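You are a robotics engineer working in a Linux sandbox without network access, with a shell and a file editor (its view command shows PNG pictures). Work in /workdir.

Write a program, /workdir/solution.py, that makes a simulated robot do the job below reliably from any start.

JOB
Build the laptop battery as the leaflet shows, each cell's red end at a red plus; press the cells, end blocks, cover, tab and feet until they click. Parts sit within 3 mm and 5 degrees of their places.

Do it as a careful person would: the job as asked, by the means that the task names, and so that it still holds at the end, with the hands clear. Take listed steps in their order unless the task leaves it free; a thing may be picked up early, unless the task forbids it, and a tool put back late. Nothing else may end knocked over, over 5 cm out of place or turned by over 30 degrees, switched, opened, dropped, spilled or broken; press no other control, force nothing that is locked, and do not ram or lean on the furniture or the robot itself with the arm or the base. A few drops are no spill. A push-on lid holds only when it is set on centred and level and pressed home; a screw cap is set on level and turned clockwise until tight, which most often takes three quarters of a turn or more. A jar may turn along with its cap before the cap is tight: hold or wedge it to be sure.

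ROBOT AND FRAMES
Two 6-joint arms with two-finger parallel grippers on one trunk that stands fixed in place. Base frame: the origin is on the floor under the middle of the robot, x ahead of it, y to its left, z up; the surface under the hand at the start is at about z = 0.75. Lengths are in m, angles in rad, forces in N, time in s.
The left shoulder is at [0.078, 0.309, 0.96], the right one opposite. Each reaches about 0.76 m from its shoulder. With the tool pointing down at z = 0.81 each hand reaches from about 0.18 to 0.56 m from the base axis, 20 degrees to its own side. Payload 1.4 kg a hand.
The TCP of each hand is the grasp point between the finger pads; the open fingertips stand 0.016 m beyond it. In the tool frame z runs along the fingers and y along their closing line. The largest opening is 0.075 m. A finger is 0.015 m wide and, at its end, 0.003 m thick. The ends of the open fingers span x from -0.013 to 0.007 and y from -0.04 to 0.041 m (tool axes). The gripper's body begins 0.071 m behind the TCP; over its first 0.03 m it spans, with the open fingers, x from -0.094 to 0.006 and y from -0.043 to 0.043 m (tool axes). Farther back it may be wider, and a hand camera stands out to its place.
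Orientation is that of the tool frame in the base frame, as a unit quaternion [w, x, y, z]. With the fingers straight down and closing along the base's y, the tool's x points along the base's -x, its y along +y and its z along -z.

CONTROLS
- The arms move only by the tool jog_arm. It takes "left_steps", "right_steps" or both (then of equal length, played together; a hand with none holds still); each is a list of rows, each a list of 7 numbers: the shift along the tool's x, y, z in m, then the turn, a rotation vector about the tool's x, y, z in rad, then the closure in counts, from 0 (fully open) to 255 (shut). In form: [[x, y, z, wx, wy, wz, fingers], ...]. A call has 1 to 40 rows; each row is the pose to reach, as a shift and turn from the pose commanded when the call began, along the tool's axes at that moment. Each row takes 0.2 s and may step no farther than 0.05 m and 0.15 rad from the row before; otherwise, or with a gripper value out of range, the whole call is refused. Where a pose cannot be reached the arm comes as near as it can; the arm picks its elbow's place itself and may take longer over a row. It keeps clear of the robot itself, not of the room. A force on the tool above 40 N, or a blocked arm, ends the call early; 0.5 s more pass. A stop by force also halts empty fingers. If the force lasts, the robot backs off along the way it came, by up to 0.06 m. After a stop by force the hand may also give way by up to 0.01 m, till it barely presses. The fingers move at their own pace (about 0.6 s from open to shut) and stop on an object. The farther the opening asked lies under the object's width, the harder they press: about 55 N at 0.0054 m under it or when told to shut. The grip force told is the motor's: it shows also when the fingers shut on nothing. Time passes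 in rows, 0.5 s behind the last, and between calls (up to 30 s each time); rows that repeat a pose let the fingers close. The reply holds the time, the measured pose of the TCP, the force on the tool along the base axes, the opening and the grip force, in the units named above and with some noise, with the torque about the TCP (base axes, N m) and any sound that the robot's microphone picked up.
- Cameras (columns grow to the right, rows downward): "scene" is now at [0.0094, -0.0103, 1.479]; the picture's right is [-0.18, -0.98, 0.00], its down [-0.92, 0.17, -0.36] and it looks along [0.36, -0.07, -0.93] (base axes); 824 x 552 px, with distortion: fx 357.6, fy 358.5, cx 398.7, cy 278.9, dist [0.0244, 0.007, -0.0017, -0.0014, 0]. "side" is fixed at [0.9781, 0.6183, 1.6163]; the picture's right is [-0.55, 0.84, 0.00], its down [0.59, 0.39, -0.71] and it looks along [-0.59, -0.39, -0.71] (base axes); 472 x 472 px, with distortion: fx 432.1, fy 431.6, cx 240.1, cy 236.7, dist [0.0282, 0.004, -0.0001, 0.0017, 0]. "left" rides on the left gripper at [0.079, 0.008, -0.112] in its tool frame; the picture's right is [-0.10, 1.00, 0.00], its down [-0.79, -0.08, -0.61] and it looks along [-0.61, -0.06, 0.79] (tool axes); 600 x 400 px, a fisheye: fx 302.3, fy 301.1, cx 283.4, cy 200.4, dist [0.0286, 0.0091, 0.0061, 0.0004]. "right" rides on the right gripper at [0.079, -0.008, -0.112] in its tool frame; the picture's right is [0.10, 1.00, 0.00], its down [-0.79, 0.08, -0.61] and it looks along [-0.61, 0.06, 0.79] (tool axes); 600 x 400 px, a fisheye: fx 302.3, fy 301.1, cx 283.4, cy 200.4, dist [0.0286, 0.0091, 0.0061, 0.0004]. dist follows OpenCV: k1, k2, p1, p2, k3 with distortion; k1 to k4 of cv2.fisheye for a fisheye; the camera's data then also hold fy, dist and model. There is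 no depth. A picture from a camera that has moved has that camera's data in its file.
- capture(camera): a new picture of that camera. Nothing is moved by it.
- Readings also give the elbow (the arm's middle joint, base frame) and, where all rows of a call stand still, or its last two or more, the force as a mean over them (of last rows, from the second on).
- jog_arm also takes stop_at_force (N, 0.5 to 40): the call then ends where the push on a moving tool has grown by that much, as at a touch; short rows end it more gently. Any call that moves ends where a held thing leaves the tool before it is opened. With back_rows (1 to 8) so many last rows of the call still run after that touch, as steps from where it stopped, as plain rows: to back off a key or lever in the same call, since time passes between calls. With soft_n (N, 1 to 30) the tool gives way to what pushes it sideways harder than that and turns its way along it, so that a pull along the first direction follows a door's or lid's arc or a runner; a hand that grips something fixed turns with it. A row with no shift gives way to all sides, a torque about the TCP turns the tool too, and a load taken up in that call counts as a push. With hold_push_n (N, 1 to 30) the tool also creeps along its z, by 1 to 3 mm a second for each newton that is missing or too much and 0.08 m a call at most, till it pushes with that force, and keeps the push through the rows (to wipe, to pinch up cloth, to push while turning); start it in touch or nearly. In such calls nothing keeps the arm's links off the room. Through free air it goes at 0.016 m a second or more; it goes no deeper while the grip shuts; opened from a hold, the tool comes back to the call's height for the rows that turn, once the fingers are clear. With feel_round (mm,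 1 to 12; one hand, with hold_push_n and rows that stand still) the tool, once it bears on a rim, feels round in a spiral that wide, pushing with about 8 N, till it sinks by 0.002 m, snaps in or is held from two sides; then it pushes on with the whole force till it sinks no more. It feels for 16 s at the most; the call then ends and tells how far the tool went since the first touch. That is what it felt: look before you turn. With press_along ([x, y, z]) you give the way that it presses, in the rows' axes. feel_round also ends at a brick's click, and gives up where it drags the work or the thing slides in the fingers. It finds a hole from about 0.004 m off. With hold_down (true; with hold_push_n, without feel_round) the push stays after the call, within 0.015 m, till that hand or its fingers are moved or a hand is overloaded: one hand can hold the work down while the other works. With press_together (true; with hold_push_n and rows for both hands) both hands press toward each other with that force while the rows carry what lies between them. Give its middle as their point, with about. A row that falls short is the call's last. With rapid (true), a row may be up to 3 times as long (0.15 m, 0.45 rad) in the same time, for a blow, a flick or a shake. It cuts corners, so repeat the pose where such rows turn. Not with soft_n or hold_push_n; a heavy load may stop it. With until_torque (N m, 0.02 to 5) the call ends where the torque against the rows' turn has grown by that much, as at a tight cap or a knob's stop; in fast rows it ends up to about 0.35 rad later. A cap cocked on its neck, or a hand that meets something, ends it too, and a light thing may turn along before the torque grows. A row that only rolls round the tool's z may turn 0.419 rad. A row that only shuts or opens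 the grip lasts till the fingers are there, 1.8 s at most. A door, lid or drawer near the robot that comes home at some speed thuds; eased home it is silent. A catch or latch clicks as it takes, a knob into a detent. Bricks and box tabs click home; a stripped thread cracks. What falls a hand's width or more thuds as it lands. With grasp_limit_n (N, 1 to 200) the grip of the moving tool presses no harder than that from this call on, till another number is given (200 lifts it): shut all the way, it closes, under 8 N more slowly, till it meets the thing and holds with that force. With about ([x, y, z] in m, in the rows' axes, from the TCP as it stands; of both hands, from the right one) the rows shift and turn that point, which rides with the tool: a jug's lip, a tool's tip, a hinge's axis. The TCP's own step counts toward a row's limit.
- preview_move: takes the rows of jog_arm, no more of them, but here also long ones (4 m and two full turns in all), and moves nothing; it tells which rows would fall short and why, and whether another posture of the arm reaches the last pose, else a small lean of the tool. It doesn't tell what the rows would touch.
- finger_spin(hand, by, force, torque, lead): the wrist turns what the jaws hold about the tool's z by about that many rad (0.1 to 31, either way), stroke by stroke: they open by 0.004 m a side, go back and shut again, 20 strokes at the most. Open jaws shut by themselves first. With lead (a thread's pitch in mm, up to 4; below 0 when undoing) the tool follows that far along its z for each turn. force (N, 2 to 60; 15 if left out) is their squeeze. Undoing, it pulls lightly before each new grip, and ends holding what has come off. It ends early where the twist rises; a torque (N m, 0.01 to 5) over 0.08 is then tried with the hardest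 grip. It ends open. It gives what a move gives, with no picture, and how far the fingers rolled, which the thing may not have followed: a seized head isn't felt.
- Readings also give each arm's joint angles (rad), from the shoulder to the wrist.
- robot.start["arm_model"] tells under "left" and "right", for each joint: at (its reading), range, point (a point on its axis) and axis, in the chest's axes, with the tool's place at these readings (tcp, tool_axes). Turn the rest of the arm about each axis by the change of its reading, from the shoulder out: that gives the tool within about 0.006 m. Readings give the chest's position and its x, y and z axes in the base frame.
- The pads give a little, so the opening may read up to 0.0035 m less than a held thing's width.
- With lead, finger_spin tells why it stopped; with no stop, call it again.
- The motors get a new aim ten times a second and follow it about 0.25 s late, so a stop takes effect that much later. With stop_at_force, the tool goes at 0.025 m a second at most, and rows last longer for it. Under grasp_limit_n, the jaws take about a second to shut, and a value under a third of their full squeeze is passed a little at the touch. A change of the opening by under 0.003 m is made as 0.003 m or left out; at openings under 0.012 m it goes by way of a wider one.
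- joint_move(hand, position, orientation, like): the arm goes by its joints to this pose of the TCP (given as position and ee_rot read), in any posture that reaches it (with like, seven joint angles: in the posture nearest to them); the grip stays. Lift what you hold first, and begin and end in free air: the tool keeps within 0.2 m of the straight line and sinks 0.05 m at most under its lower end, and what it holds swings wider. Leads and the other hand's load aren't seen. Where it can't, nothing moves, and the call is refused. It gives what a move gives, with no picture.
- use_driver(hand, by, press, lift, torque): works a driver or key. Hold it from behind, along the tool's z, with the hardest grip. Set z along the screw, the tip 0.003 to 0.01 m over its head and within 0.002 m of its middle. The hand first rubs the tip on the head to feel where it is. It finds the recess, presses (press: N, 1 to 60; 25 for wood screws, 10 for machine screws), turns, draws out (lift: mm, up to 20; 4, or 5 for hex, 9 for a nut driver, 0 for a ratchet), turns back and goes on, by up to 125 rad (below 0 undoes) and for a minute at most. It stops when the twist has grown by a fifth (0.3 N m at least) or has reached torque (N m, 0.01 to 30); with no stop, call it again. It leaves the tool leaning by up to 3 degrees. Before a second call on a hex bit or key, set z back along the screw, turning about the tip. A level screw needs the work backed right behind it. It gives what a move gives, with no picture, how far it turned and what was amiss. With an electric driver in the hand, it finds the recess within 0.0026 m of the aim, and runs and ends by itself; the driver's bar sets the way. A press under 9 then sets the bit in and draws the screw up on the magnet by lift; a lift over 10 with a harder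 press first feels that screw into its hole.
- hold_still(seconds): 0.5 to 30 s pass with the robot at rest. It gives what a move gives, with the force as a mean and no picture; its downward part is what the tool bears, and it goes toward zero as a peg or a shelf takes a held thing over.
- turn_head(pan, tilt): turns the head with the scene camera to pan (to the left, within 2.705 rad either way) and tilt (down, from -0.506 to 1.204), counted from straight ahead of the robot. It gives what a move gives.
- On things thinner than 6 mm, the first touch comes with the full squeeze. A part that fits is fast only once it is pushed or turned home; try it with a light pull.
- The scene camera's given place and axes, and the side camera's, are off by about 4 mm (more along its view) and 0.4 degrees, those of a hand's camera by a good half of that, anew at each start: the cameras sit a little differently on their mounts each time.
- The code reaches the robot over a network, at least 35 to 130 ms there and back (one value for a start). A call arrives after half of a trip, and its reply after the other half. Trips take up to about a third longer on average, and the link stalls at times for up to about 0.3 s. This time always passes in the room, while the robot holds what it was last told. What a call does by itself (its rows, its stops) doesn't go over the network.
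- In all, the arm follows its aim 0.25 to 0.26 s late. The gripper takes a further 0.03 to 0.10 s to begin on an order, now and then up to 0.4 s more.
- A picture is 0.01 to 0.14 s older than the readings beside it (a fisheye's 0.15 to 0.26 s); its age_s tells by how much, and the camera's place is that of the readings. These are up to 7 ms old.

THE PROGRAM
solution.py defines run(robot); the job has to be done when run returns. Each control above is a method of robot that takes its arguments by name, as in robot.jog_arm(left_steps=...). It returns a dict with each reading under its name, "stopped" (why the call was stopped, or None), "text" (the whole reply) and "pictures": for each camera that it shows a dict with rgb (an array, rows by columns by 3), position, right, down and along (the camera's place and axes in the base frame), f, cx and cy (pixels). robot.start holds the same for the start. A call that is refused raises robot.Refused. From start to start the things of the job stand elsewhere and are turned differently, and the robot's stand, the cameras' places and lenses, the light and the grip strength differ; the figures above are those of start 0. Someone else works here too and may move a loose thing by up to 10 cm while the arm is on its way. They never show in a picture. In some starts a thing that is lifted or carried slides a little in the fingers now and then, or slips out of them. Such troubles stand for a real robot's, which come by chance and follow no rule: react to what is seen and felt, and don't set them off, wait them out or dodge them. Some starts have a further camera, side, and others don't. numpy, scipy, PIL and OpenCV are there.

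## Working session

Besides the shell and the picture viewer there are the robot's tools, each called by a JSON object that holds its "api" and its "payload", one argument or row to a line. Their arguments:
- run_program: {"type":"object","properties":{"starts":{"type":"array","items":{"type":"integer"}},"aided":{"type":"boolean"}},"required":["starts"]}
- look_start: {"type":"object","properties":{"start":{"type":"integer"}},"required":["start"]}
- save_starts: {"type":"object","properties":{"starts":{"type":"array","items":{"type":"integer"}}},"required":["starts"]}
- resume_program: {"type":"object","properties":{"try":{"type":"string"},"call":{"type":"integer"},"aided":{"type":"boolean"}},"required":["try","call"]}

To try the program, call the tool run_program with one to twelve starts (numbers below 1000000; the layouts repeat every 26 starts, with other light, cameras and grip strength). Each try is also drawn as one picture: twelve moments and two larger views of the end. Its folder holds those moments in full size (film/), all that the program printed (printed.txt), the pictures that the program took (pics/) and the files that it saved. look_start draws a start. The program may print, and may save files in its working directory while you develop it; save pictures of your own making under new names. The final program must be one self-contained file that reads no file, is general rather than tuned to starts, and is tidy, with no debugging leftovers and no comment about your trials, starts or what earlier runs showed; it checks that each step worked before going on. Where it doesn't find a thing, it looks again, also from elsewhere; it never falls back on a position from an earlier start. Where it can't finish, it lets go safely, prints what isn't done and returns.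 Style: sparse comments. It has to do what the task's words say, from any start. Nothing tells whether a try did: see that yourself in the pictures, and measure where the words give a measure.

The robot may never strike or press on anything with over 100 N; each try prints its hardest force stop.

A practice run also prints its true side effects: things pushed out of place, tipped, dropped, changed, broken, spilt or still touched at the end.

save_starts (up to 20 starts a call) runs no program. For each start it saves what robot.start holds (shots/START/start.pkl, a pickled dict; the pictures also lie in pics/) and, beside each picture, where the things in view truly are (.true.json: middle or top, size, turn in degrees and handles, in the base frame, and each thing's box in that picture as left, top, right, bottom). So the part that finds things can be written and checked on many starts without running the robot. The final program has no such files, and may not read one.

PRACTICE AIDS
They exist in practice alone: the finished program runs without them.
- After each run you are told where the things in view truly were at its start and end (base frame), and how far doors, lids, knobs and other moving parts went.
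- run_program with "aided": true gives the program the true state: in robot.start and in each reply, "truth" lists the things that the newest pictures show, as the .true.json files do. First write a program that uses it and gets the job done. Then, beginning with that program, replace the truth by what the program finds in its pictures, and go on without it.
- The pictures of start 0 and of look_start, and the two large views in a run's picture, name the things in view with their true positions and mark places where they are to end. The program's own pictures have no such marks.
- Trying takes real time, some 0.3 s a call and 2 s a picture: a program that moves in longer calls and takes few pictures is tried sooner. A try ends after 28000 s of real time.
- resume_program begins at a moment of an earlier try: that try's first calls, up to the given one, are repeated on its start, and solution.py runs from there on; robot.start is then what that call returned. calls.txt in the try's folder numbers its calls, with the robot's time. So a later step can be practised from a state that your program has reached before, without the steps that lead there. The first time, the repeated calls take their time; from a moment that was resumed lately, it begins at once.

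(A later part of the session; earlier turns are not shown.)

{"api": "run_program", "payload": {
  "starts": [32,35,63,71,42,56,50,25,33,36,43,39],
  "aided": true
}}

```text
start 32: the program ran to its end; ended at 1138 s after 593 calls; force stops 0; side effects: none; picture: runs/029_start32/film.png
truly, at the start (base frame, m): red protection board middle [0.65, -0.256, 0.769], turned -64.0 degrees; yellow thermal cutout middle [0.512, -0.189, 0.769], turned -125.0 degrees; green round cell middle [0.449, 0.261, 0.769], turned -85.0 degrees; green round cell middle [0.429, 0.151, 0.77], turned 24.0 degrees; green round cell middle [0.507, 0.266, 0.769], turned 95.0 degrees; green round cell middle [0.515, 0.171, 0.769], turned -85.0 degrees; green round cell middle [0.607, 0.339, 0.766], turned 159.0 degrees; green round cell middle [0.573, 0.176, 0.769], turned -85.0 degrees; blue contact block middle [0.469, -0.241, 0.767], turned -5.0 degrees; white charge gauge middle [0.492, -0.348, 0.763], turned -170.0 degrees; black battery cover middle [0.473, -0.016, 0.768], turned -85.0 degrees; orange release tab middle [0.452, -0.365, 0.755], turned 81.0 degrees; grey battery foot middle [0.588, -0.24, 0.765], turned -97.0 degrees; grey battery foot middle [0.458, -0.293, 0.765], turned -83.0 degrees; battery leaflet middle [0.52, 0.576, 0.883], turned -65.0 degrees; top key middle [0.659, 0.36, 0.774], slid to -0.0 (shut 0.0, open 0.002)
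truly, at the end (base frame, m): red protection board middle [0.569, 0.023, 0.772], turned 95.0 degrees; yellow thermal cutout middle [0.577, -0.075, 0.772], turned -85.0 degrees; green round cell middle [0.583, 0.063, 0.772], turned -85.0 degrees; green round cell middle [0.548, 0.06, 0.772], turned -85.0 degrees; green round cell middle [0.554, -0.009, 0.772], turned -85.0 degrees; green round cell middle [0.589, -0.006, 0.772], turned -86.0 degrees; green round cell middle [0.56, -0.078, 0.772], turned -86.0 degrees; green round cell middle [0.595, -0.075, 0.772], turned -86.0 degrees; blue contact block middle [0.581, -0.123, 0.773], turned -85.0 degrees; white charge gauge middle [0.562, 0.108, 0.773], turned 94.0 degrees; black battery cover middle [0.572, -0.008, 0.779], turned -85.0 degrees; orange release tab middle [0.585, -0.006, 0.79], turned 95.0 degrees; grey battery foot middle [0.578, -0.089, 0.79], turned -84.0 degrees; grey battery foot middle [0.565, 0.074, 0.79], turned -85.0 degrees; battery leaflet middle [0.52, 0.576, 0.883], turned -65.0 degrees
truly, parts that move: top key slides from 0 (shut) to 2 (open) mm: -0 at the start, -0 to -0 on the way, -0 at the end; brk key slides from 0 (shut) to 2 (open) mm: -0 at the start, -0 to -0 on the way, -0 at the end; f five key slides from 0 (shut) to 2 (open) mm: -0 at the start, -0 to -0 on the way, -0 at the end; f four key slides from 0 (shut) to 2 (open) mm: -0 at the start, -0 to -0 on the way, -0 at the end; louder button slides from 0 (shut) to 1 (open) mm: -0 at the start, -0 to -0 on the way, -0 at the end; quieter button slides from 0 (shut) to 1 (open) mm: -0 at the start, -0 to -0 on the way, -0 at the end; fan wheel turns from 0 (shut) to 360 (open) degrees: -0 at the start, -0 to -0 on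 the way, -0 at the end; f two key slides from 0 (shut) to 2 (open) mm: -0 at the start, -0 to -0 on the way, -0 at the end
Trouble: the contact block does not go in
Trouble: the cell is not under the fingers
Trouble: the right foot is not seated
Trouble: the grasp of the foot failed
The battery is built.
calls 593 sim s 1138 MB 182 real s 1345 cpu s 120

start 35: the program ran to its end; ended at 1584 s after 823 calls; force stops 0; side effects: none; picture: runs/029_start35/film.png
truly, at the start (base frame, m): red protection board middle [0.377, -0.221, 0.759], turned -84.0 degrees; yellow thermal cutout middle [0.476, -0.419, 0.754], turned 168.0 degrees; green round cell middle [0.45, 0.195, 0.769], turned -90.0 degrees; green round cell middle [0.449, 0.099, 0.769], turned 90.0 degrees; green round cell middle [0.508, 0.194, 0.769], turned 90.0 degrees; green round cell middle [0.507, 0.098, 0.769], turned -90.0 degrees; green round cell middle [0.566, 0.194, 0.769], turned -90.0 degrees; green round cell middle [0.583, 0.152, 0.769], turned 4.0 degrees; blue contact block middle [0.496, -0.318, 0.767], turned -12.0 degrees; white charge gauge middle [0.499, -0.465, 0.757], turned -88.0 degrees; black battery cover middle [0.448, -0.083, 0.768], turned -90.0 degrees; orange release tab middle [0.393, -0.363, 0.762], turned 135.0 degrees; grey battery foot middle [0.624, -0.359, 0.755], turned 3.0 degrees; grey battery foot middle [0.617, -0.177, 0.762], turned -99.0 degrees; battery leaflet middle [0.55, 0.501, 0.883], turned -70.0 degrees; battery mat board middle [0.506, -0.084, 0.758], turned -90.0 degrees
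truly, at the end (base frame, m): red protection board middle [0.548, -0.052, 0.772], turned -91.0 degrees; yellow thermal cutout middle [0.547, -0.151, 0.772], turned -91.0 degrees; green round cell middle [0.564, -0.083, 0.772], turned -92.0 degrees; green round cell middle [0.564, -0.152, 0.772], turned -90.0 degrees; green round cell middle [0.529, -0.151, 0.772], turned -92.0 degrees; green round cell middle [0.565, -0.014, 0.772], turned -91.0 degrees; green round cell middle [0.53, -0.082, 0.772], turned -91.0 degrees; green round cell middle [0.53, -0.013, 0.772], turned -90.0 degrees; blue contact block middle [0.546, -0.198, 0.774], turned -90.0 degrees; white charge gauge middle [0.548, 0.033, 0.773], turned -91.0 degrees; black battery cover middle [0.547, -0.082, 0.779], turned -91.0 degrees; orange release tab middle [0.56, -0.083, 0.79], turned 89.0 degrees; grey battery foot middle [0.546, -0.164, 0.79], turned -91.0 degrees; grey battery foot middle [0.548, 0.0, 0.79], turned -92.0 degrees; battery leaflet middle [0.55, 0.501, 0.883], turned -70.0 degrees
truly, parts that move: top key slides from 0 (shut) to 2 (open) mm: -0 at the start, -0 to -0 on the way, -0 at the end; f five key slides from 0 (shut) to 2 (open) mm: -0 at the start, -0 to -0 on the way, -0 at the end; f four key slides from 0 (shut) to 2 (open) mm: -0 at the start, -0 to -0 on the way, -0 at the end; louder button slides from 0 (shut) to 1 (open) mm: -0 at the start, -0 to -0 on the way, -0 at the end; quieter button slides from 0 (shut) to 1 (open) mm: -0 at the start, -0 to -0 on the way, -0 at the end; fan wheel turns from 0 (shut) to 360 (open) degrees: -0 at the start, -0 to -0 on the way, -0 at the end; f one key slides from 0 (shut) to 2 (open) mm: -0 at the start, -0 to -0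 on the way, -0 at the end; power button slides from 0 (shut) to 1 (open) mm: -0 at the start, -0 to -0 on the way, -0 at the end
Trouble: the right arm stopped short: stopped in row 5 (right hand): the held thing left the tool; the commanded pose is now the measured one
Trouble: the right hand cannot reach
Trouble: the left foot is not seated
Trouble: the grasp of the foot failed
Trouble: the left foot is not seated
Trouble: the left foot does not go in
Trouble: the right foot is not seated
The battery is built.
calls 823 sim s 1584 MB 188 real s 1863 cpu s 179

start 63: the program ran to its end; ended at 820 s after 434 calls; force stops 0; side effects: none; picture: runs/029_start63/film.png
truly, at the start (base frame, m): red protection board middle [0.515, -0.38, 0.759], turned -37.0 degrees; yellow thermal cutout middle [0.385, -0.248, 0.759], turned -41.0 degrees; green round cell middle [0.463, 0.278, 0.769], turned -91.0 degrees; green round cell middle [0.461, 0.182, 0.769], turned 89.0 degrees; green round cell middle [0.521, 0.277, 0.769], turned 89.0 degrees; green round cell middle [0.519, 0.181, 0.769], turned -91.0 degrees; green round cell middle [0.616, 0.273, 0.769], turned -75.0 degrees; green round cell middle [0.577, 0.18, 0.769], turned -91.0 degrees; blue contact block middle [0.616, -0.058, 0.767], turned -165.0 degrees; white charge gauge middle [0.495, -0.263, 0.767], turned 25.0 degrees; black battery cover middle [0.458, 0.0, 0.768], turned -91.0 degrees; orange release tab middle [0.412, -0.372, 0.755], turned -21.0 degrees; grey battery foot middle [0.379, -0.315, 0.755], turned 164.0 degrees; grey battery foot middle [0.384, -0.155, 0.755], turned 130.0 degrees; battery leaflet middle [0.571, 0.595, 0.883], turned -73.0 degrees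; battery mat board middle [0.516, -0.001, 0.758], turned -91.0 degrees
truly, at the end (base frame, m): red protection board middle [0.557, 0.029, 0.772], turned 89.0 degrees; yellow thermal cutout middle [0.555, -0.069, 0.772], turned -91.0 degrees; green round cell middle [0.575, 0.067, 0.772], turned -91.0 degrees; green round cell middle [0.538, -0.07, 0.772], turned -91.0 degrees; green round cell middle [0.539, -0.001, 0.772], turned -91.0 degrees; green round cell middle [0.574, -0.002, 0.772], turned -92.0 degrees; green round cell middle [0.573, -0.071, 0.772], turned -91.0 degrees; green round cell middle [0.541, 0.068, 0.772], turned -92.0 degrees; blue contact block middle [0.555, -0.117, 0.773], turned -92.0 degrees; white charge gauge middle [0.559, 0.114, 0.773], turned 88.0 degrees; black battery cover middle [0.557, -0.001, 0.779], turned -91.0 degrees; orange release tab middle [0.57, -0.002, 0.79], turned -92.0 degrees; grey battery foot middle [0.555, -0.083, 0.79], turned 87.0 degrees; grey battery foot middle [0.558, 0.081, 0.79], turned 90.0 degrees; battery leaflet middle [0.571, 0.595, 0.883], turned -73.0 degrees
truly, parts that move: top key slides from 0 (shut) to 2 (open) mm: -0 at the start, -0 to -0 on the way, -0 at the end; f five key slides from 0 (shut) to 2 (open) mm: -0 at the start, -0 to -0 on the way, -0 at the end; f four key slides from 0 (shut) to 2 (open) mm: -0 at the start, -0 to -0 on the way, -0 at the end; louder button slides from 0 (shut) to 1 (open) mm: -0 at the start, -0 to -0 on the way, -0 at the end; quieter button slides from 0 (shut) to 1 (open) mm: -0 at the start, -0 to -0 on the way, -0 at the end; fan wheel turns from 0 (shut) to 360 (open) degrees: -0 at the start, -0 to -0 on the way, -0 at the end; f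 two key slides from 0 (shut) to 2 (open) mm: -0 at the start, -0 to -0 on the way, -0 at the end; f one key slides from 0 (shut) to 2 (open) mm: -0 at the start, -0 to -0 on the way, -0 at the end
The battery is built.
calls 434 sim s 820 MB 190 real s 973 cpu s 77

start 71: the program ran to its end; ended at 1291 s after 688 calls; force stops 0; side effects: none; picture: runs/029_start71/film.png
truly, at the start (base frame, m): red protection board middle [0.429, -0.423, 0.768], turned -89.0 degrees; yellow thermal cutout middle [0.511, -0.279, 0.769], turned -169.0 degrees; green round cell middle [0.53, 0.163, 0.771], turned 61.0 degrees; green round cell middle [0.52, 0.082, 0.769], turned 84.0 degrees; green round cell middle [0.588, 0.171, 0.769], turned 84.0 degrees; green round cell middle [0.578, 0.076, 0.769], turned -96.0 degrees; green round cell middle [0.638, 0.181, 0.771], turned -133.0 degrees; green round cell middle [0.636, 0.07, 0.769], turned -96.0 degrees; blue contact block middle [0.587, -0.445, 0.757], turned -110.0 degrees; white charge gauge middle [0.484, -0.442, 0.757], turned -119.0 degrees; black battery cover middle [0.502, -0.1, 0.768], turned -96.0 degrees; orange release tab middle [0.42, -0.188, 0.755], turned -128.0 degrees; grey battery foot middle [0.531, -0.386, 0.765], turned 109.0 degrees; grey battery foot middle [0.661, -0.207, 0.763], turned 126.0 degrees; battery leaflet middle [0.657, 0.47, 0.883], turned -76.0 degrees; battery mat board middle [0.56, -0.105, 0.758], turned -96.0 degrees
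truly, at the end (base frame, m): red protection board middle [0.604, -0.08, 0.772], turned -96.0 degrees; yellow thermal cutout middle [0.594, -0.177, 0.772], turned -96.0 degrees; green round cell middle [0.59, -0.039, 0.772], turned -96.0 degrees; green round cell middle [0.611, -0.18, 0.772], turned -96.0 degrees; green round cell middle [0.583, -0.107, 0.772], turned -96.0 degrees; green round cell middle [0.625, -0.042, 0.773], turned -96.0 degrees; green round cell middle [0.576, -0.176, 0.772], turned -96.0 degrees; green round cell middle [0.618, -0.111, 0.772], turned -97.0 degrees; blue contact block middle [0.589, -0.224, 0.773], turned -96.0 degrees; white charge gauge middle [0.612, 0.006, 0.773], turned -96.0 degrees; black battery cover middle [0.601, -0.109, 0.779], turned -96.0 degrees; orange release tab middle [0.613, -0.111, 0.79], turned -96.0 degrees; grey battery foot middle [0.609, -0.028, 0.79], turned 83.0 degrees; grey battery foot middle [0.592, -0.191, 0.79], turned 84.0 degrees
truly, parts that move: power button slides from 0 (shut) to 1 (open) mm: -0 at the start, -0 to -0 on the way, -0 at the end; f five key slides from 0 (shut) to 2 (open) mm: -0 at the start, -0 to -0 on the way, -0 at the end; louder button slides from 0 (shut) to 1 (open) mm: -0 at the start, -0 to -0 on the way, -0 at the end; quieter button slides from 0 (shut) to 1 (open) mm: -0 at the start, -0 to -0 on the way, -0 at the end; fan wheel turns from 0 (shut) to 360 (open) degrees: -0 at the start, -0 to -0 on the way, -0 at the end; f one key slides from 0 (shut) to 2 (open) mm: -0 at the start, -0 to -0 on the way, -0 at the end; f two key slides from 0 (shut) to 2 (open) mm: -0 at the start, -0 to -0 on the way, -0 at the end; f six key slides from 0 (shut) to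 2 (open) mm: -0 at the start, -0 to -0 on the way, -0 at the end
Trouble: the gauge does not go in
Trouble: the contact block does not go in
Trouble: something is in the way of the right hand
Trouble: the cell is not under the fingers
Trouble: the right hand cannot reach
The battery is built.
calls 688 sim s 1291 MB 193 real s 1527 cpu s 158

start 42: the program ran to its end; ended at 1063 s after 566 calls; force stops 0; side effects: none; picture: runs/029_start42/film.png
truly, at the start (base frame, m): red protection board middle [0.336, -0.251, 0.769], turned 55.0 degrees; yellow thermal cutout middle [0.446, -0.278, 0.765], turned 131.0 degrees; green round cell middle [0.334, 0.232, 0.769], turned -15.0 degrees; green round cell middle [0.355, 0.142, 0.769], turned 78.0 degrees; green round cell middle [0.398, 0.227, 0.769], turned -86.0 degrees; green round cell middle [0.44, 0.137, 0.769], turned 95.0 degrees; green round cell middle [0.489, 0.213, 0.769], turned -102.0 degrees; green round cell middle [0.505, 0.126, 0.769], turned 106.0 degrees; blue contact block middle [0.449, -0.19, 0.767], turned 143.0 degrees; white charge gauge middle [0.277, -0.237, 0.767], turned -111.0 degrees; black battery cover middle [0.318, -0.036, 0.768], turned -102.0 degrees; orange release tab middle [0.193, -0.388, 0.755], turned -77.0 degrees; grey battery foot middle [0.46, -0.25, 0.758], turned 130.0 degrees; grey battery foot middle [0.258, -0.384, 0.755], turned -107.0 degrees; battery mat board middle [0.375, -0.048, 0.758], turned -102.0 degrees; grey battery shell middle [0.414, -0.056, 0.768], turned -102.0 degrees
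truly, at the end (base frame, m): red protection board middle [0.421, -0.027, 0.772], turned 79.0 degrees; yellow thermal cutout middle [0.4, -0.123, 0.772], turned -102.0 degrees; green round cell middle [0.446, 0.008, 0.772], turned -103.0 degrees; green round cell middle [0.412, 0.015, 0.772], turned -102.0 degrees; green round cell middle [0.431, -0.06, 0.772], turned -103.0 degrees; green round cell middle [0.398, -0.053, 0.772], turned -102.0 degrees; green round cell middle [0.417, -0.127, 0.772], turned -103.0 degrees; green round cell middle [0.383, -0.12, 0.772], turned -103.0 degrees; blue contact block middle [0.391, -0.169, 0.773], turned -102.0 degrees; white charge gauge middle [0.438, 0.057, 0.773], turned -101.0 degrees; black battery cover middle [0.415, -0.056, 0.779], turned -102.0 degrees; orange release tab middle [0.193, -0.388, 0.755], turned -77.0 degrees; grey battery foot middle [0.398, -0.136, 0.79], turned -103.0 degrees; grey battery foot middle [0.431, 0.024, 0.79], turned -102.0 degrees; battery leaflet middle [0.533, 0.517, 0.883], turned -82.0 degrees; copper heat sink middle [0.529, -0.318, 0.766], turned -104.0 degrees
truly, parts that move: f five key slides from 0 (shut) to 2 (open) mm: -0 at the start, -0 to -0 on the way, -0 at the end; f four key slides from 0 (shut) to 2 (open) mm: -0 at the start, -0 to -0 on the way, -0 at the end; louder button slides from 0 (shut) to 1 (open) mm: -0 at the start, -0 to -0 on the way, -0 at the end; quieter button slides from 0 (shut) to 1 (open) mm: -0 at the start, -0 to -0 on the way, -0 at the end; fan wheel turns from 0 (shut) to 360 (open) degrees: -0 at the start, -0 to -0 on the way, -0 at the end; f one key slides from 0 (shut) to 2 (open) mm: -0 at the start, -0 to -0 on the way, -0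 at the end; f two key slides from 0 (shut) to 2 (open) mm: -0 at the start, -0 to -0 on the way, -0 at the end; front left heat sink screw turns from 0 (shut) to 2320 (open) degrees: 0 at the start, 0 to 0 on the way, 0 at the end
Trouble: the grasp of the cell failed
Trouble: the grasp of the cell failed
Trouble: something is in the way of the right hand
Trouble: a place is out of reach
Trouble: a place is out of reach
Trouble: a place is out of reach
Trouble: a place is out of reach
Trouble: a place is out of reach
Trouble: a place is out of reach
Trouble: a place is out of reach
Trouble: a place is out of reach
Trouble: a place is out of reach
Not done: tab
calls 566 sim s 1064 MB 186 real s 1251 cpu s 130

start 56: the program ran to its end; ended at 1180 s after 616 calls; force stops 1, the hardest at 41 N; side effects: none; picture: runs/029_start56/film.png
truly, at the start (base frame, m): red protection board middle [0.629, -0.16, 0.769], turned -89.0 degrees; yellow thermal cutout middle [0.578, -0.222, 0.769], turned -21.0 degrees; green round cell middle [0.396, 0.284, 0.769], turned -76.0 degrees; green round cell middle [0.418, 0.19, 0.769], turned 104.0 degrees; green round cell middle [0.452, 0.297, 0.769], turned 104.0 degrees; green round cell middle [0.475, 0.204, 0.769], turned -76.0 degrees; green round cell middle [0.54, 0.33, 0.769], turned -109.0 degrees; green round cell middle [0.531, 0.217, 0.769], turned -76.0 degrees; blue contact block middle [0.411, -0.064, 0.762], turned -104.0 degrees; white charge gauge middle [0.476, -0.178, 0.767], turned 107.0 degrees; black battery cover middle [0.461, 0.013, 0.768], turned -76.0 degrees; orange release tab middle [0.559, -0.338, 0.755], turned -18.0 degrees; grey battery foot middle [0.651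, -0.004, 0.758], turned -80.0 degrees; grey battery foot middle [0.686, -0.316, 0.755], turned -133.0 degrees; battery mat board middle [0.517, 0.027, 0.758], turned -76.0 degrees; grey battery shell middle [0.556, 0.036, 0.768], turned -76.0 degrees
truly, at the end (base frame, m): red protection board middle [0.549, 0.066, 0.772], turned -77.0 degrees; yellow thermal cutout middle [0.572, -0.029, 0.772], turned -76.0 degrees; green round cell middle [0.523, 0.1, 0.772], turned -77.0 degrees; green round cell middle [0.555, -0.034, 0.772], turned -76.0 degrees; green round cell middle [0.539, 0.033, 0.772], turned -77.0 degrees; green round cell middle [0.589, -0.026, 0.772], turned -77.0 degrees; green round cell middle [0.557, 0.108, 0.772], turned -76.0 degrees; green round cell middle [0.573, 0.041, 0.772], turned -77.0 degrees; blue contact block middle [0.583, -0.075, 0.773], turned -76.0 degrees; white charge gauge middle [0.529, 0.149, 0.773], turned 105.0 degrees; black battery cover middle [0.556, 0.037, 0.779], turned -76.0 degrees; orange release tab middle [0.569, 0.04, 0.79], turned -77.0 degrees; grey battery foot middle [0.575, -0.043, 0.79], turned -76.0 degrees; grey battery foot middle [0.537, 0.117, 0.79], turned -77.0 degrees; battery leaflet middle [0.419, 0.605, 0.883], turned -56.0 degrees; top key middle [0.589, 0.413, 0.774], slid to -0.0 (shut 0.0, open 0.002)
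truly, parts that move: home key slides from 0 (shut) to 2 (open) mm: -0 at the start, -0 to -0 on the way, -0 at the end; top key slides from 0 (shut) to 2 (open) mm: -0 at the start, -0 to -0 on the way, -0 at the end; brk key slides from 0 (shut) to 2 (open) mm: -0 at the start, -0 to -0 on the way, -0 at the end; f five key slides from 0 (shut) to 2 (open) mm: -0 at the start, -0 to -0 on the way, -0 at the end; louder button slides from 0 (shut) to 1 (open) mm: -0 at the start, -0 to -0 on the way, -0 at the end; quieter button slides from 0 (shut) to 1 (open) mm: -0 at the start, -0 to -0 on the way, -0 at the end; f two key slides from 0 (shut) to 2 (open) mm: -0 at the start, -0 to -0 on the way, -0 at the end; f one key slides from 0 (shut) to 2 (open) mm: -0 at the start, -0 to -0 on the way, -0 at the end
Trouble: the grasp of the block failed
Trouble: the right hand cannot reach
Trouble: something is in the way of the right hand
Trouble: the right foot is not seated
The battery is built.
calls 616 sim s 1180 MB 191 real s 1389 cpu s 138

start 50: the program ran to its end; ended at 2836 s after 1362 calls; force stops 0; side effects: none; picture: runs/029_start50/film.png
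truly, at the start (base frame, m): red protection board middle [0.513, -0.213, 0.769], turned -90.0 degrees; yellow thermal cutout middle [0.363, -0.408, 0.759], turned -141.0 degrees; green round cell middle [0.355, 0.234, 0.769], turned -89.0 degrees; green round cell middle [0.357, 0.138, 0.769], turned 91.0 degrees; green round cell middle [0.413, 0.235, 0.769], turned 91.0 degrees; green round cell middle [0.415, 0.139, 0.769], turned -89.0 degrees; green round cell middle [0.507, 0.227, 0.769], turned -105.0 degrees; green round cell middle [0.473, 0.141, 0.769], turned -89.0 degrees; blue contact block middle [0.415, -0.315, 0.767], turned 75.0 degrees; white charge gauge middle [0.304, -0.173, 0.763], turned -39.0 degrees; black battery cover middle [0.361, -0.044, 0.768], turned -89.0 degrees; orange release tab middle [0.339, -0.262, 0.765], turned 145.0 degrees; grey battery foot middle [0.598, -0.406, 0.755], turned 127.0 degrees; grey battery foot middle [0.536, -0.033, 0.761], turned -92.0 degrees; battery mat board middle [0.419, -0.043, 0.758], turned -89.0 degrees; grey battery shell middle [0.459, -0.042, 0.768], turned -89.0 degrees
truly, at the end (base frame, m): red protection board middle [0.459, -0.012, 0.772], turned -90.0 degrees; yellow thermal cutout middle [0.46, -0.11, 0.772], turned -89.0 degrees; green round cell middle [0.441, 0.027, 0.772], turned -90.0 degrees; green round cell middle [0.443, -0.111, 0.772], turned -89.0 degrees; green round cell middle [0.442, -0.042, 0.772], turned -89.0 degrees; green round cell middle [0.476, 0.028, 0.772], turned -89.0 degrees; green round cell middle [0.478, -0.11, 0.772], turned -90.0 degrees; green round cell middle [0.477, -0.041, 0.772], turned -90.0 degrees; blue contact block middle [0.461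, -0.157, 0.773], turned 92.0 degrees; white charge gauge middle [0.457, 0.074, 0.773], turned 90.0 degrees; black battery cover middle [0.459, -0.042, 0.779], turned -89.0 degrees; orange release tab middle [0.34, -0.262, 0.765], turned 145.0 degrees; grey battery foot middle [0.463, -0.12, 0.793], turned -89.0 degrees; grey battery foot middle [0.458, 0.04, 0.79], turned -90.0 degrees; battery leaflet middle [0.447, 0.543, 0.883], turned -69.0 degrees; top key middle [0.571, 0.319, 0.774], slid to -0.0 (shut 0.0, open 0.002)
truly, parts that move: top key slides from 0 (shut) to 2 (open) mm: -0 at the start, -0 to -0 on the way, -0 at the end; pgup key slides from 0 (shut) to 2 (open) mm: -0 at the start, -0 to -0 on the way, -0 at the end; power button slides from 0 (shut) to 1 (open) mm: -0 at the start, -0 to -0 on the way, -0 at the end; f five key slides from 0 (shut) to 2 (open) mm: -0 at the start, -0 to -0 on the way, -0 at the end; louder button slides from 0 (shut) to 1 (open) mm: -0 at the start, -0 to -0 on the way, -0 at the end; quieter button slides from 0 (shut) to 1 (open) mm: -0 at the start, -0 to -0 on the way, -0 at the end; f one key slides from 0 (shut) to 2 (open) mm: -0 at the start, -0 to -0 on the way, -0 at the end; f two key slides from 0 (shut) to 2 (open) mm: -0 at the start, -0 to -0 on the way, -0 at the end
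Trouble: the gauge does not go in
Trouble: the right foot is not seated
Trouble: no foot is to be seen
Trouble: no foot is to be seen
Trouble: no foot is to be seen
Trouble: no foot is to be seen
Trouble: no foot is to be seen
Trouble: no foot is to be seen
Trouble: no foot is to be seen
Trouble: no foot is to be seen
Trouble: no foot is to be seen
Not done: right foot, tab
calls 1362 sim s 2836 MB 199 real s 2987 cpu s 677

start 25: the program ran to its end; ended at 882 s after 457 calls; force stops 0; side effects: pack fuse on the floor; pack foot0 on the floor; picture: runs/029_start25/film.png
truly, at the start (base frame, m): red protection board middle [0.477, -0.183, 0.759], turned 80.0 degrees; yellow thermal cutout middle [0.24, -0.202, 0.769], turned -90.0 degrees; green round cell middle [0.379, 0.224, 0.769], turned -102.0 degrees; green round cell middle [0.359, 0.131, 0.769], turned 78.0 degrees; green round cell middle [0.436, 0.212, 0.769], turned 78.0 degrees; green round cell middle [0.415, 0.118, 0.769], turned -102.0 degrees; green round cell middle [0.492, 0.2, 0.769], turned -102.0 degrees; green round cell middle [0.472, 0.106, 0.769], turned -102.0 degrees; blue contact block middle [0.345, -0.24, 0.767], turned -30.0 degrees; white charge gauge middle [0.432, -0.282, 0.767], turned -137.0 degrees; black battery cover middle [0.32, -0.047, 0.768], turned -102.0 degrees; orange release tab middle [0.246, -0.092, 0.757], turned -122.0 degrees; grey battery foot middle [0.255, -0.019, 0.755], turned 34.0 degrees; grey battery foot middle [0.225, -0.346, 0.765], turned -13.0 degrees; battery mat board middle [0.377, -0.06, 0.758], turned -102.0 degrees; grey battery shell middle [0.416, -0.068, 0.768], turned -102.0 degrees
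truly, at the end (base frame, m): red protection board middle [0.452, -0.169, 0.754], turned 75.0 degrees; yellow thermal cutout middle [0.173, -0.114, 0.004], turned -120.0 degrees; green round cell middle [0.404, 0.008, 0.772], turned -105.0 degrees; green round cell middle [0.403, -0.134, 0.772], turned -104.0 degrees; green round cell middle [0.369, -0.126, 0.772], turned -104.0 degrees; green round cell middle [0.42, -0.067, 0.778], turned -104.0 degrees; green round cell middle [0.386, -0.059, 0.772], turned -105.0 degrees; green round cell middle [0.437, -0.001, 0.772], turned -105.0 degrees; blue contact block middle [0.374, -0.175, 0.774], turned 76.0 degrees; white charge gauge middle [0.432, 0.049, 0.773], turned -103.0 degrees; black battery cover middle [0.309, -0.039, 0.768], turned -104.0 degrees; orange release tab middle [0.233, -0.092, 0.757], turned -83.0 degrees; grey battery foot middle [0.134, 0.031, 0.008], turned 65.0 degrees; grey battery foot middle [0.204, -0.334, 0.765], turned -15.0 degrees; battery leaflet middle [0.54, 0.504, 0.883], turned -82.0 degrees; copper heat sink middle [0.529, -0.331, 0.766], turned -104.0 degrees
truly, parts that move: power button slides from 0 (shut) to 1 (open) mm: -0 at the start, -0 to -0 on the way, -0 at the end; f five key slides from 0 (shut) to 2 (open) mm: -0 at the start, -0 to -0 on the way, -0 at the end; louder button slides from 0 (shut) to 1 (open) mm: -0 at the start, -0 to -0 on the way, -0 at the end; quieter button slides from 0 (shut) to 1 (open) mm: -0 at the start, -0 to -0 on the way, -0 at the end; fan wheel turns from 0 (shut) to 360 (open) degrees: -0 at the start, -0 to -0 on the way, 0 at the end; front left heat sink screw turns from 0 (shut) to 2320 (open) degrees: 0 at the start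, 0 to 0 on the way, 0 at the end; front right heat sink screw turns from 0 (shut) to 2320 (open) degrees: 0 at the start, 0 to 0 on the way, 0 at the end; f one key slides from 0 (shut) to 2 (open) mm: -0 at the start, -0 to -0 on the way, -0 at the end
Trouble: the left arm stopped short: stopped in row 7 (left hand): the held thing left the tool; the commanded pose is now the measured one
Trouble: the right arm stopped short: stopped in row 2 (right hand): the held thing left the tool; the commanded pose is now the measured one
Trouble: something is in the way of the right hand
Trouble: something is in the way of the right hand
Trouble: something is in the way of the right hand
Trouble: the grasp of the board failed
Trouble: the grasp of the board failed
Trouble: the grasp of the board failed
Trouble: the grasp of the board failed
Trouble: the grasp of the board failed
Trouble: something is in the way of the right hand
Not done: board, cutout, cover, left foot, right foot, tab
calls 457 sim s 882 MB 205 real s 1108 cpu s 162

start 33: the program ran to its end; ended at 749 s after 408 calls; force stops 0; side effects: none; picture: runs/029_start33/film.png
truly, at the start (base frame, m): red protection board middle [0.419, -0.426, 0.759], turned 10.0 degrees; yellow thermal cutout middle [0.493, -0.105, 0.765], turned -157.0 degrees; green round cell middle [0.345, 0.212, 0.769], turned -95.0 degrees; green round cell middle [0.337, 0.116, 0.769], turned 85.0 degrees; green round cell middle [0.403, 0.207, 0.769], turned 85.0 degrees; green round cell middle [0.395, 0.112, 0.769], turned -95.0 degrees; green round cell middle [0.495, 0.187, 0.769], turned 81.0 degrees; green round cell middle [0.453, 0.107, 0.769], turned -95.0 degrees; blue contact block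 middle [0.292, -0.406, 0.757], turned 22.0 degrees; white charge gauge middle [0.252, -0.192, 0.757], turned -13.0 degrees; black battery cover middle [0.322, -0.065, 0.768], turned -95.0 degrees; orange release tab middle [0.275, -0.274, 0.765], turned -66.0 degrees; grey battery foot middle [0.266, -0.347, 0.765], turned 95.0 degrees; grey battery foot middle [0.494, -0.158, 0.755], turned 12.0 degrees; battery mat board middle [0.38, -0.07, 0.758], turned -95.0 degrees; grey battery shell middle [0.42, -0.073, 0.768], turned -95.0 degrees
truly, at the end (base frame, m): red protection board middle [0.423, -0.044, 0.772], turned 85.0 degrees; yellow thermal cutout middle [0.415, -0.141, 0.772], turned -95.0 degrees; green round cell middle [0.438, -0.075, 0.772], turned -95.0 degrees; green round cell middle [0.409, -0.003, 0.772], turned -94.0 degrees; green round cell middle [0.397, -0.141, 0.772], turned -95.0 degrees; green round cell middle [0.444, -0.006, 0.772], turned -95.0 degrees; green round cell middle [0.403, -0.072, 0.772], turned -95.0 degrees; green round cell middle [0.432, -0.144, 0.772], turned -96.0 degrees; blue contact block middle [0.411, -0.189, 0.773], turned 85.0 degrees; white charge gauge middle [0.43, 0.042, 0.773], turned 84.0 degrees; black battery cover middle [0.421, -0.073, 0.779], turned -95.0 degrees; orange release tab middle [0.433, -0.074, 0.79], turned 85.0 degrees; grey battery foot middle [0.427, 0.008, 0.79], turned -95.0 degrees; grey battery foot middle [0.414, -0.155, 0.79], turned 86.0 degrees; battery leaflet middle [0.468, 0.51, 0.883], turned -75.0 degrees; copper heat sink middle [0.566, -0.319, 0.766], turned -97.0 degrees
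truly, parts that move: top key slides from 0 (shut) to 2 (open) mm: -0 at the start, -0 to -0 on the way, -0 at the end; f five key slides from 0 (shut) to 2 (open) mm: -0 at the start, -0 to -0 on the way, -0 at the end; f four key slides from 0 (shut) to 2 (open) mm: -0 at the start, -0 to -0 on the way, -0 at the end; louder button slides from 0 (shut) to 1 (open) mm: -0 at the start, -0 to -0 on the way, -0 at the end; quieter button slides from 0 (shut) to 1 (open) mm: -0 at the start, -0 to -0 on the way, -0 at the end; f one key slides from 0 (shut) to 2 (open) mm: -0 at the start, -0 to -0 on the way, -0 at the end; f two key slides from 0 (shut) to 2 (open) mm: -0 at the start, -0 to -0 on the way, -0 at the end; fan wheel turns from 0 (shut) to 360 (open) degrees: -0 at the start, -0 to -0 on the way, -0 at the end
The battery is built.
calls 408 sim s 749 MB 176 real s 959 cpu s 73

start 36: the program ran to its end; ended at 770 s after 424 calls; force stops 0; side effects: none; picture: runs/029_start36/film.png
truly, at the start (base frame, m): red protection board middle [0.358, -0.353, 0.759], turned -30.0 degrees; yellow thermal cutout middle [0.308, -0.054, 0.759], turned 115.0 degrees; green round cell middle [0.36, 0.277, 0.769], turned -87.0 degrees; green round cell middle [0.366, 0.182, 0.769], turned 93.0 degrees; green round cell middle [0.418, 0.28, 0.769], turned 93.0 degrees; green round cell middle [0.423, 0.184, 0.769], turned -87.0 degrees; green round cell middle [0.504, 0.301, 0.77], turned -130.0 degrees; green round cell middle [0.481, 0.187, 0.769], turned -87.0 degrees; blue contact block middle [0.464, -0.348, 0.757], turned -108.0 degrees; white charge gauge middle [0.487, -0.25, 0.767], turned 135.0 degrees; black battery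 cover middle [0.374, 0.0, 0.768], turned -87.0 degrees; orange release tab middle [0.304, 0.007, 0.755], turned 105.0 degrees; grey battery foot middle [0.563, -0.139, 0.755], turned 103.0 degrees; grey battery foot middle [0.49, -0.161, 0.765], turned -72.0 degrees; battery mat board middle [0.432, 0.003, 0.758], turned -87.0 degrees; grey battery shell middle [0.472, 0.004, 0.768], turned -87.0 degrees
truly, at the end (base frame, m): red protection board middle [0.471, 0.035, 0.772], turned 93.0 degrees; yellow thermal cutout middle [0.477, -0.063, 0.772], turned 93.0 degrees; green round cell middle [0.494, -0.063, 0.772], turned -88.0 degrees; green round cell middle [0.459, -0.064, 0.772], turned -88.0 degrees; green round cell middle [0.456, 0.004, 0.772], turned -87.0 degrees; green round cell middle [0.487, 0.075, 0.772], turned -88.0 degrees; green round cell middle [0.452, 0.073, 0.772], turned -88.0 degrees; green round cell middle [0.49, 0.006, 0.772], turned -88.0 degrees; blue contact block middle [0.479, -0.11, 0.773], turned -87.0 degrees; white charge gauge middle [0.467, 0.121, 0.773], turned 92.0 degrees; black battery cover middle [0.473, 0.005, 0.779], turned -87.0 degrees; orange release tab middle [0.486, 0.006, 0.79], turned 93.0 degrees; grey battery foot middle [0.477, -0.077, 0.79], turned 92.0 degrees; grey battery foot middle [0.469, 0.087, 0.79], turned -87.0 degrees; battery leaflet middle [0.443, 0.589, 0.883], turned -67.0 degrees; top key middle [0.574, 0.368, 0.774], slid to -0.0 (shut 0.0, open 0.002)
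truly, parts that move: top key slides from 0 (shut) to 2 (open) mm: -0 at the start, -0 to -0 on the way, -0 at the end; prt key slides from 0 (shut) to 2 (open) mm: -0 at the start, -0 to -0 on the way, -0 at the end; power button slides from 0 (shut) to 1 (open) mm: -0 at the start, -0 to -0 on the way, -0 at the end; f five key slides from 0 (shut) to 2 (open) mm: -0 at the start, -0 to -0 on the way, -0 at the end; louder button slides from 0 (shut) to 1 (open) mm: -0 at the start, -0 to -0 on the way, -0 at the end; quieter button slides from 0 (shut) to 1 (open) mm: -0 at the start, -0 to -0 on the way, -0 at the end; ins key slides from 0 (shut) to 2 (open) mm: -0 at the start, -0 to -0 on the way, -0 at the end; fan wheel turns from 0 (shut) to 360 (open) degrees: -0 at the start, -0 to -0 on the way, -0 at the end
The battery is built.
calls 424 sim s 770 MB 182 real s 954 cpu s 72

start 43: the program ran to its end; ended at 846 s after 448 calls; force stops 0; side effects: none; picture: runs/029_start43/film.png
truly, at the start (base frame, m): red protection board middle [0.486, -0.247, 0.769], turned 15.0 degrees; yellow thermal cutout middle [0.532, -0.038, 0.769], turned -142.0 degrees; green round cell middle [0.362, 0.286, 0.769], turned -87.0 degrees; green round cell middle [0.367, 0.191, 0.769], turned 93.0 degrees; green round cell middle [0.42, 0.289, 0.769], turned 93.0 degrees; green round cell middle [0.424, 0.193, 0.769], turned -87.0 degrees; green round cell middle [0.504, 0.295, 0.769], turned 108.0 degrees; green round cell middle [0.482, 0.196, 0.769], turned -87.0 degrees; blue contact block middle [0.369, -0.219, 0.767], turned 28.0 degrees; white charge gauge middle [0.561, -0.157, 0.762], turned 13.0 degrees; black battery cover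 middle [0.376, 0.009, 0.768], turned -87.0 degrees; orange release tab middle [0.352, -0.343, 0.755], turned -24.0 degrees; grey battery foot middle [0.471, -0.347, 0.755], turned 53.0 degrees; grey battery foot middle [0.421, -0.35, 0.755], turned -91.0 degrees; battery leaflet middle [0.445, 0.598, 0.883], turned -67.0 degrees; battery mat board middle [0.434, 0.012, 0.758], turned -87.0 degrees
truly, at the end (base frame, m): red protection board middle [0.473, 0.043, 0.772], turned 93.0 degrees; yellow thermal cutout middle [0.477, -0.054, 0.772], turned -87.0 degrees; green round cell middle [0.491, 0.014, 0.772], turned -88.0 degrees; green round cell middle [0.46, -0.056, 0.772], turned -88.0 degrees; green round cell middle [0.454, 0.081, 0.772], turned -87.0 degrees; green round cell middle [0.488, 0.083, 0.772], turned -88.0 degrees; green round cell middle [0.457, 0.013, 0.772], turned -87.0 degrees; green round cell middle [0.495, -0.055, 0.772], turned -88.0 degrees; blue contact block middle [0.48, -0.102, 0.773], turned 92.0 degrees; white charge gauge middle [0.469, 0.129, 0.773], turned -85.0 degrees; black battery cover middle [0.474, 0.013, 0.779], turned -87.0 degrees; orange release tab middle [0.487, 0.014, 0.79], turned -87.0 degrees; grey battery foot middle [0.478, -0.068, 0.79], turned 92.0 degrees; grey battery foot middle [0.47, 0.095, 0.79], turned -87.0 degrees; battery leaflet middle [0.445, 0.598, 0.883], turned -67.0 degrees; top key middle [0.575, 0.377, 0.774], slid to -0.0 (shut 0.0, open 0.002)
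truly, parts that move: top key slides from 0 (shut) to 2 (open) mm: -0 at the start, -0 to -0 on the way, -0 at the end; prt key slides from 0 (shut) to 2 (open) mm: -0 at the start, -0 to -0 on the way, -0 at the end; f five key slides from 0 (shut) to 2 (open) mm: -0 at the start, -0 to -0 on the way, -0 at the end; louder button slides from 0 (shut) to 1 (open) mm: -0 at the start, -0 to -0 on the way, -0 at the end; quieter button slides from 0 (shut) to 1 (open) mm: -0 at the start, -0 to -0 on the way, -0 at the end; front left heat sink screw turns from 0 (shut) to 2320 (open) degrees: 0 at the start, 0 to 0 on the way, 0 at the end; front right heat sink screw turns from 0 (shut) to 2320 (open) degrees: 0 at the start, 0 to 0 on the way, 0 at the end; f two key slides from 0 (shut) to 2 (open) mm: -0 at the start, -0 to -0 on the way, -0 at the end
Trouble: the foot is not under the fingers
The battery is built.
calls 448 sim s 846 MB 182 real s 1033 cpu s 79

start 39: the program ran to its end; ended at 833 s after 447 calls; force stops 0; side effects: none; picture: runs/029_start39/film.png
truly, at the start (base frame, m): red protection board middle [0.441, -0.541, 0.759], turned -13.0 degrees; yellow thermal cutout middle [0.291, -0.457, 0.759], turned -31.0 degrees; green round cell middle [0.493, 0.079, 0.769], turned -103.0 degrees; green round cell middle [0.471, -0.014, 0.769], turned 76.0 degrees; green round cell middle [0.518, 0.074, 0.769], turned -91.0 degrees; green round cell middle [0.527, -0.028, 0.769], turned -104.0 degrees; green round cell middle [0.658, 0.121, 0.759], turned 145.0 degrees; green round cell middle [0.583, -0.041, 0.769], turned -104.0 degrees; blue contact block middle [0.423, -0.577, 0.757], turned 122.0 degrees;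 white charge gauge middle [0.493, -0.519, 0.767], turned -6.0 degrees; black battery cover middle [0.387, -0.265, 0.768], turned 63.0 degrees; orange release tab middle [0.351, -0.468, 0.765], turned 170.0 degrees; grey battery foot middle [0.307, -0.544, 0.755], turned -17.0 degrees; grey battery foot middle [0.57, -0.275, 0.765], turned 3.0 degrees; copper heat sink middle [0.629, -0.48, 0.766], turned -106.0 degrees; battery leaflet middle [0.66, 0.36, 0.883], turned -83.0 degrees
truly, at the end (base frame, m): red protection board middle [0.531, -0.185, 0.772], turned 76.0 degrees; yellow thermal cutout middle [0.507, -0.28, 0.772], turned -104.0 degrees; green round cell middle [0.507, -0.21, 0.772], turned -103.0 degrees; green round cell middle [0.524, -0.285, 0.772], turned -104.0 degrees; green round cell middle [0.523, -0.143, 0.773], turned -103.0 degrees; green round cell middle [0.557, -0.151, 0.772], turned -102.0 degrees; green round cell middle [0.49, -0.277, 0.772], turned -103.0 degrees; green round cell middle [0.54, -0.218, 0.772], turned -103.0 degrees; blue contact block middle [0.496, -0.326, 0.773], turned -104.0 degrees; white charge gauge middle [0.551, -0.102, 0.773], turned 76.0 degrees; black battery cover middle [0.523, -0.214, 0.779], turned -104.0 degrees; orange release tab middle [0.536, -0.217, 0.79], turned -103.0 degrees; grey battery foot middle [0.504, -0.294, 0.79], turned 76.0 degrees; grey battery foot middle [0.543, -0.134, 0.79], turned 76.0 degrees; battery mat board middle [0.484, -0.205, 0.758], turned -104.0 degrees; grey battery shell middle [0.523, -0.214, 0.768], turned -104.0 degrees
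truly, parts that move: power button slides from 0 (shut) to 1 (open) mm: -0 at the start, -0 to -0 on the way, -0 at the end; f five key slides from 0 (shut) to 2 (open) mm: -0 at the start, -0 to -0 on the way, -0 at the end; louder button slides from 0 (shut) to 1 (open) mm: -0 at the start, -0 to -0 on the way, -0 at the end; quieter button slides from 0 (shut) to 1 (open) mm: -0 at the start, -0 to -0 on the way, -0 at the end; fan wheel turns from 0 (shut) to 360 (open) degrees: -0 at the start, -0 to -0 on the way, -0 at the end; f one key slides from 0 (shut) to 2 (open) mm: -0 at the start, -0 to -0 on the way, -0 at the end; f two key slides from 0 (shut) to 2 (open) mm: -0 at the start, -0 to -0 on the way, -0 at the end; f six key slides from 0 (shut) to 2 (open) mm: -0 at the start, -0 to -0 on the way, -0 at the end
Trouble: the right arm stopped short: stopped in row 4 (right hand): the held thing left the tool; the commanded pose is now the measured one
The battery is built.
calls 447 sim s 833 MB 178 real s 1026 cpu s 94
```

```bash
cd /workdir && cp solution.py tmp/sol029.py && grep -n "TROUBLE\|=====\|RELOC" runs/029_start25/dbg.txt | cut -c1-160; cat dev/d.sh dev/s.sh
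```

```text
16:7 RELOCATE 0.20/788 0.65/661 0.16/459 0.64/390 [-1.8 8.3 7.9 -2.6 2.0 -3.0] 
24:20 ===== gauge 
57:53 ===== contact block 
82:78 ===== cell 1 
107:105 ===== cell 2 
132:128 ===== cell 3 
143:138 TROUBLE the left arm stopped short: stopped in row 7 (left hand): the held thing left the tool; the commanded pose is now the measured one 
181:175 ===== cell 4 
206:202 ===== cell 5 
231:226 ===== cell 6 
256:255 ===== board 
270:267 TROUBLE the right arm stopped short: stopped in row 2 (right hand): the held thing left the tool; the commanded pose is now the measured one 
293:290 TROUBLE something is in the way of the right hand 
311:310 TROUBLE something is in the way of the right hand 
333:332 TROUBLE something is in the way of the right hand 
355:354 TROUBLE the grasp of the board failed 
373:374 TROUBLE the grasp of the board failed 
395:396 TROUBLE the grasp of the board failed 
415:414 TROUBLE the grasp of the board failed 
432:432 TROUBLE the grasp of the board failed 
433:435 RELOCATE 0.14/1005 0.58/981 0.28/313 0.82/295 [2.4 10.7 -0.4 0.1 -0.0 2.0] 
440:441 RELOCATE 0.45/789 0.57/787 0.69/210 0.82/206 [-4.8 4.0 2.5 0.7 -0.4 0.0] 
454:454 TROUBLE something is in the way of the right hand 
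#!/bin/bash
# d.sh run start from to [exclude-regex]
awk -v a=$3 -v b=$4 '$1>=a && $1<=b' /workdir/runs/$(printf %03d $1)_start$2/dbg.txt | grep -Ev "${5:-^$}" | sed 's/-0\.0/0/g; s/\.0\b//g' | cut -c1-150
#!/bin/bash
# s.sh run start from to : short log
/workdir/dev/d.sh $1 $2 $3 $4 "found|look|hold|measure|width|polarity|head view" | tr -d '[]' | awk '$2=="shell"{h=$6+sqrt($7^2)*0.515+sqrt($8^2)*2.34; if(h>2.5) print; next} $2=="refine"{r=$0; next} $2=="in"||$2=="plan"{sub(/ True/,"",r); print r} {print}' | sed "s/'heard: //; s/ take / /; s/ leave / > /" | cut -c1-125
```

View /workdir/runs/029_start25/film.png

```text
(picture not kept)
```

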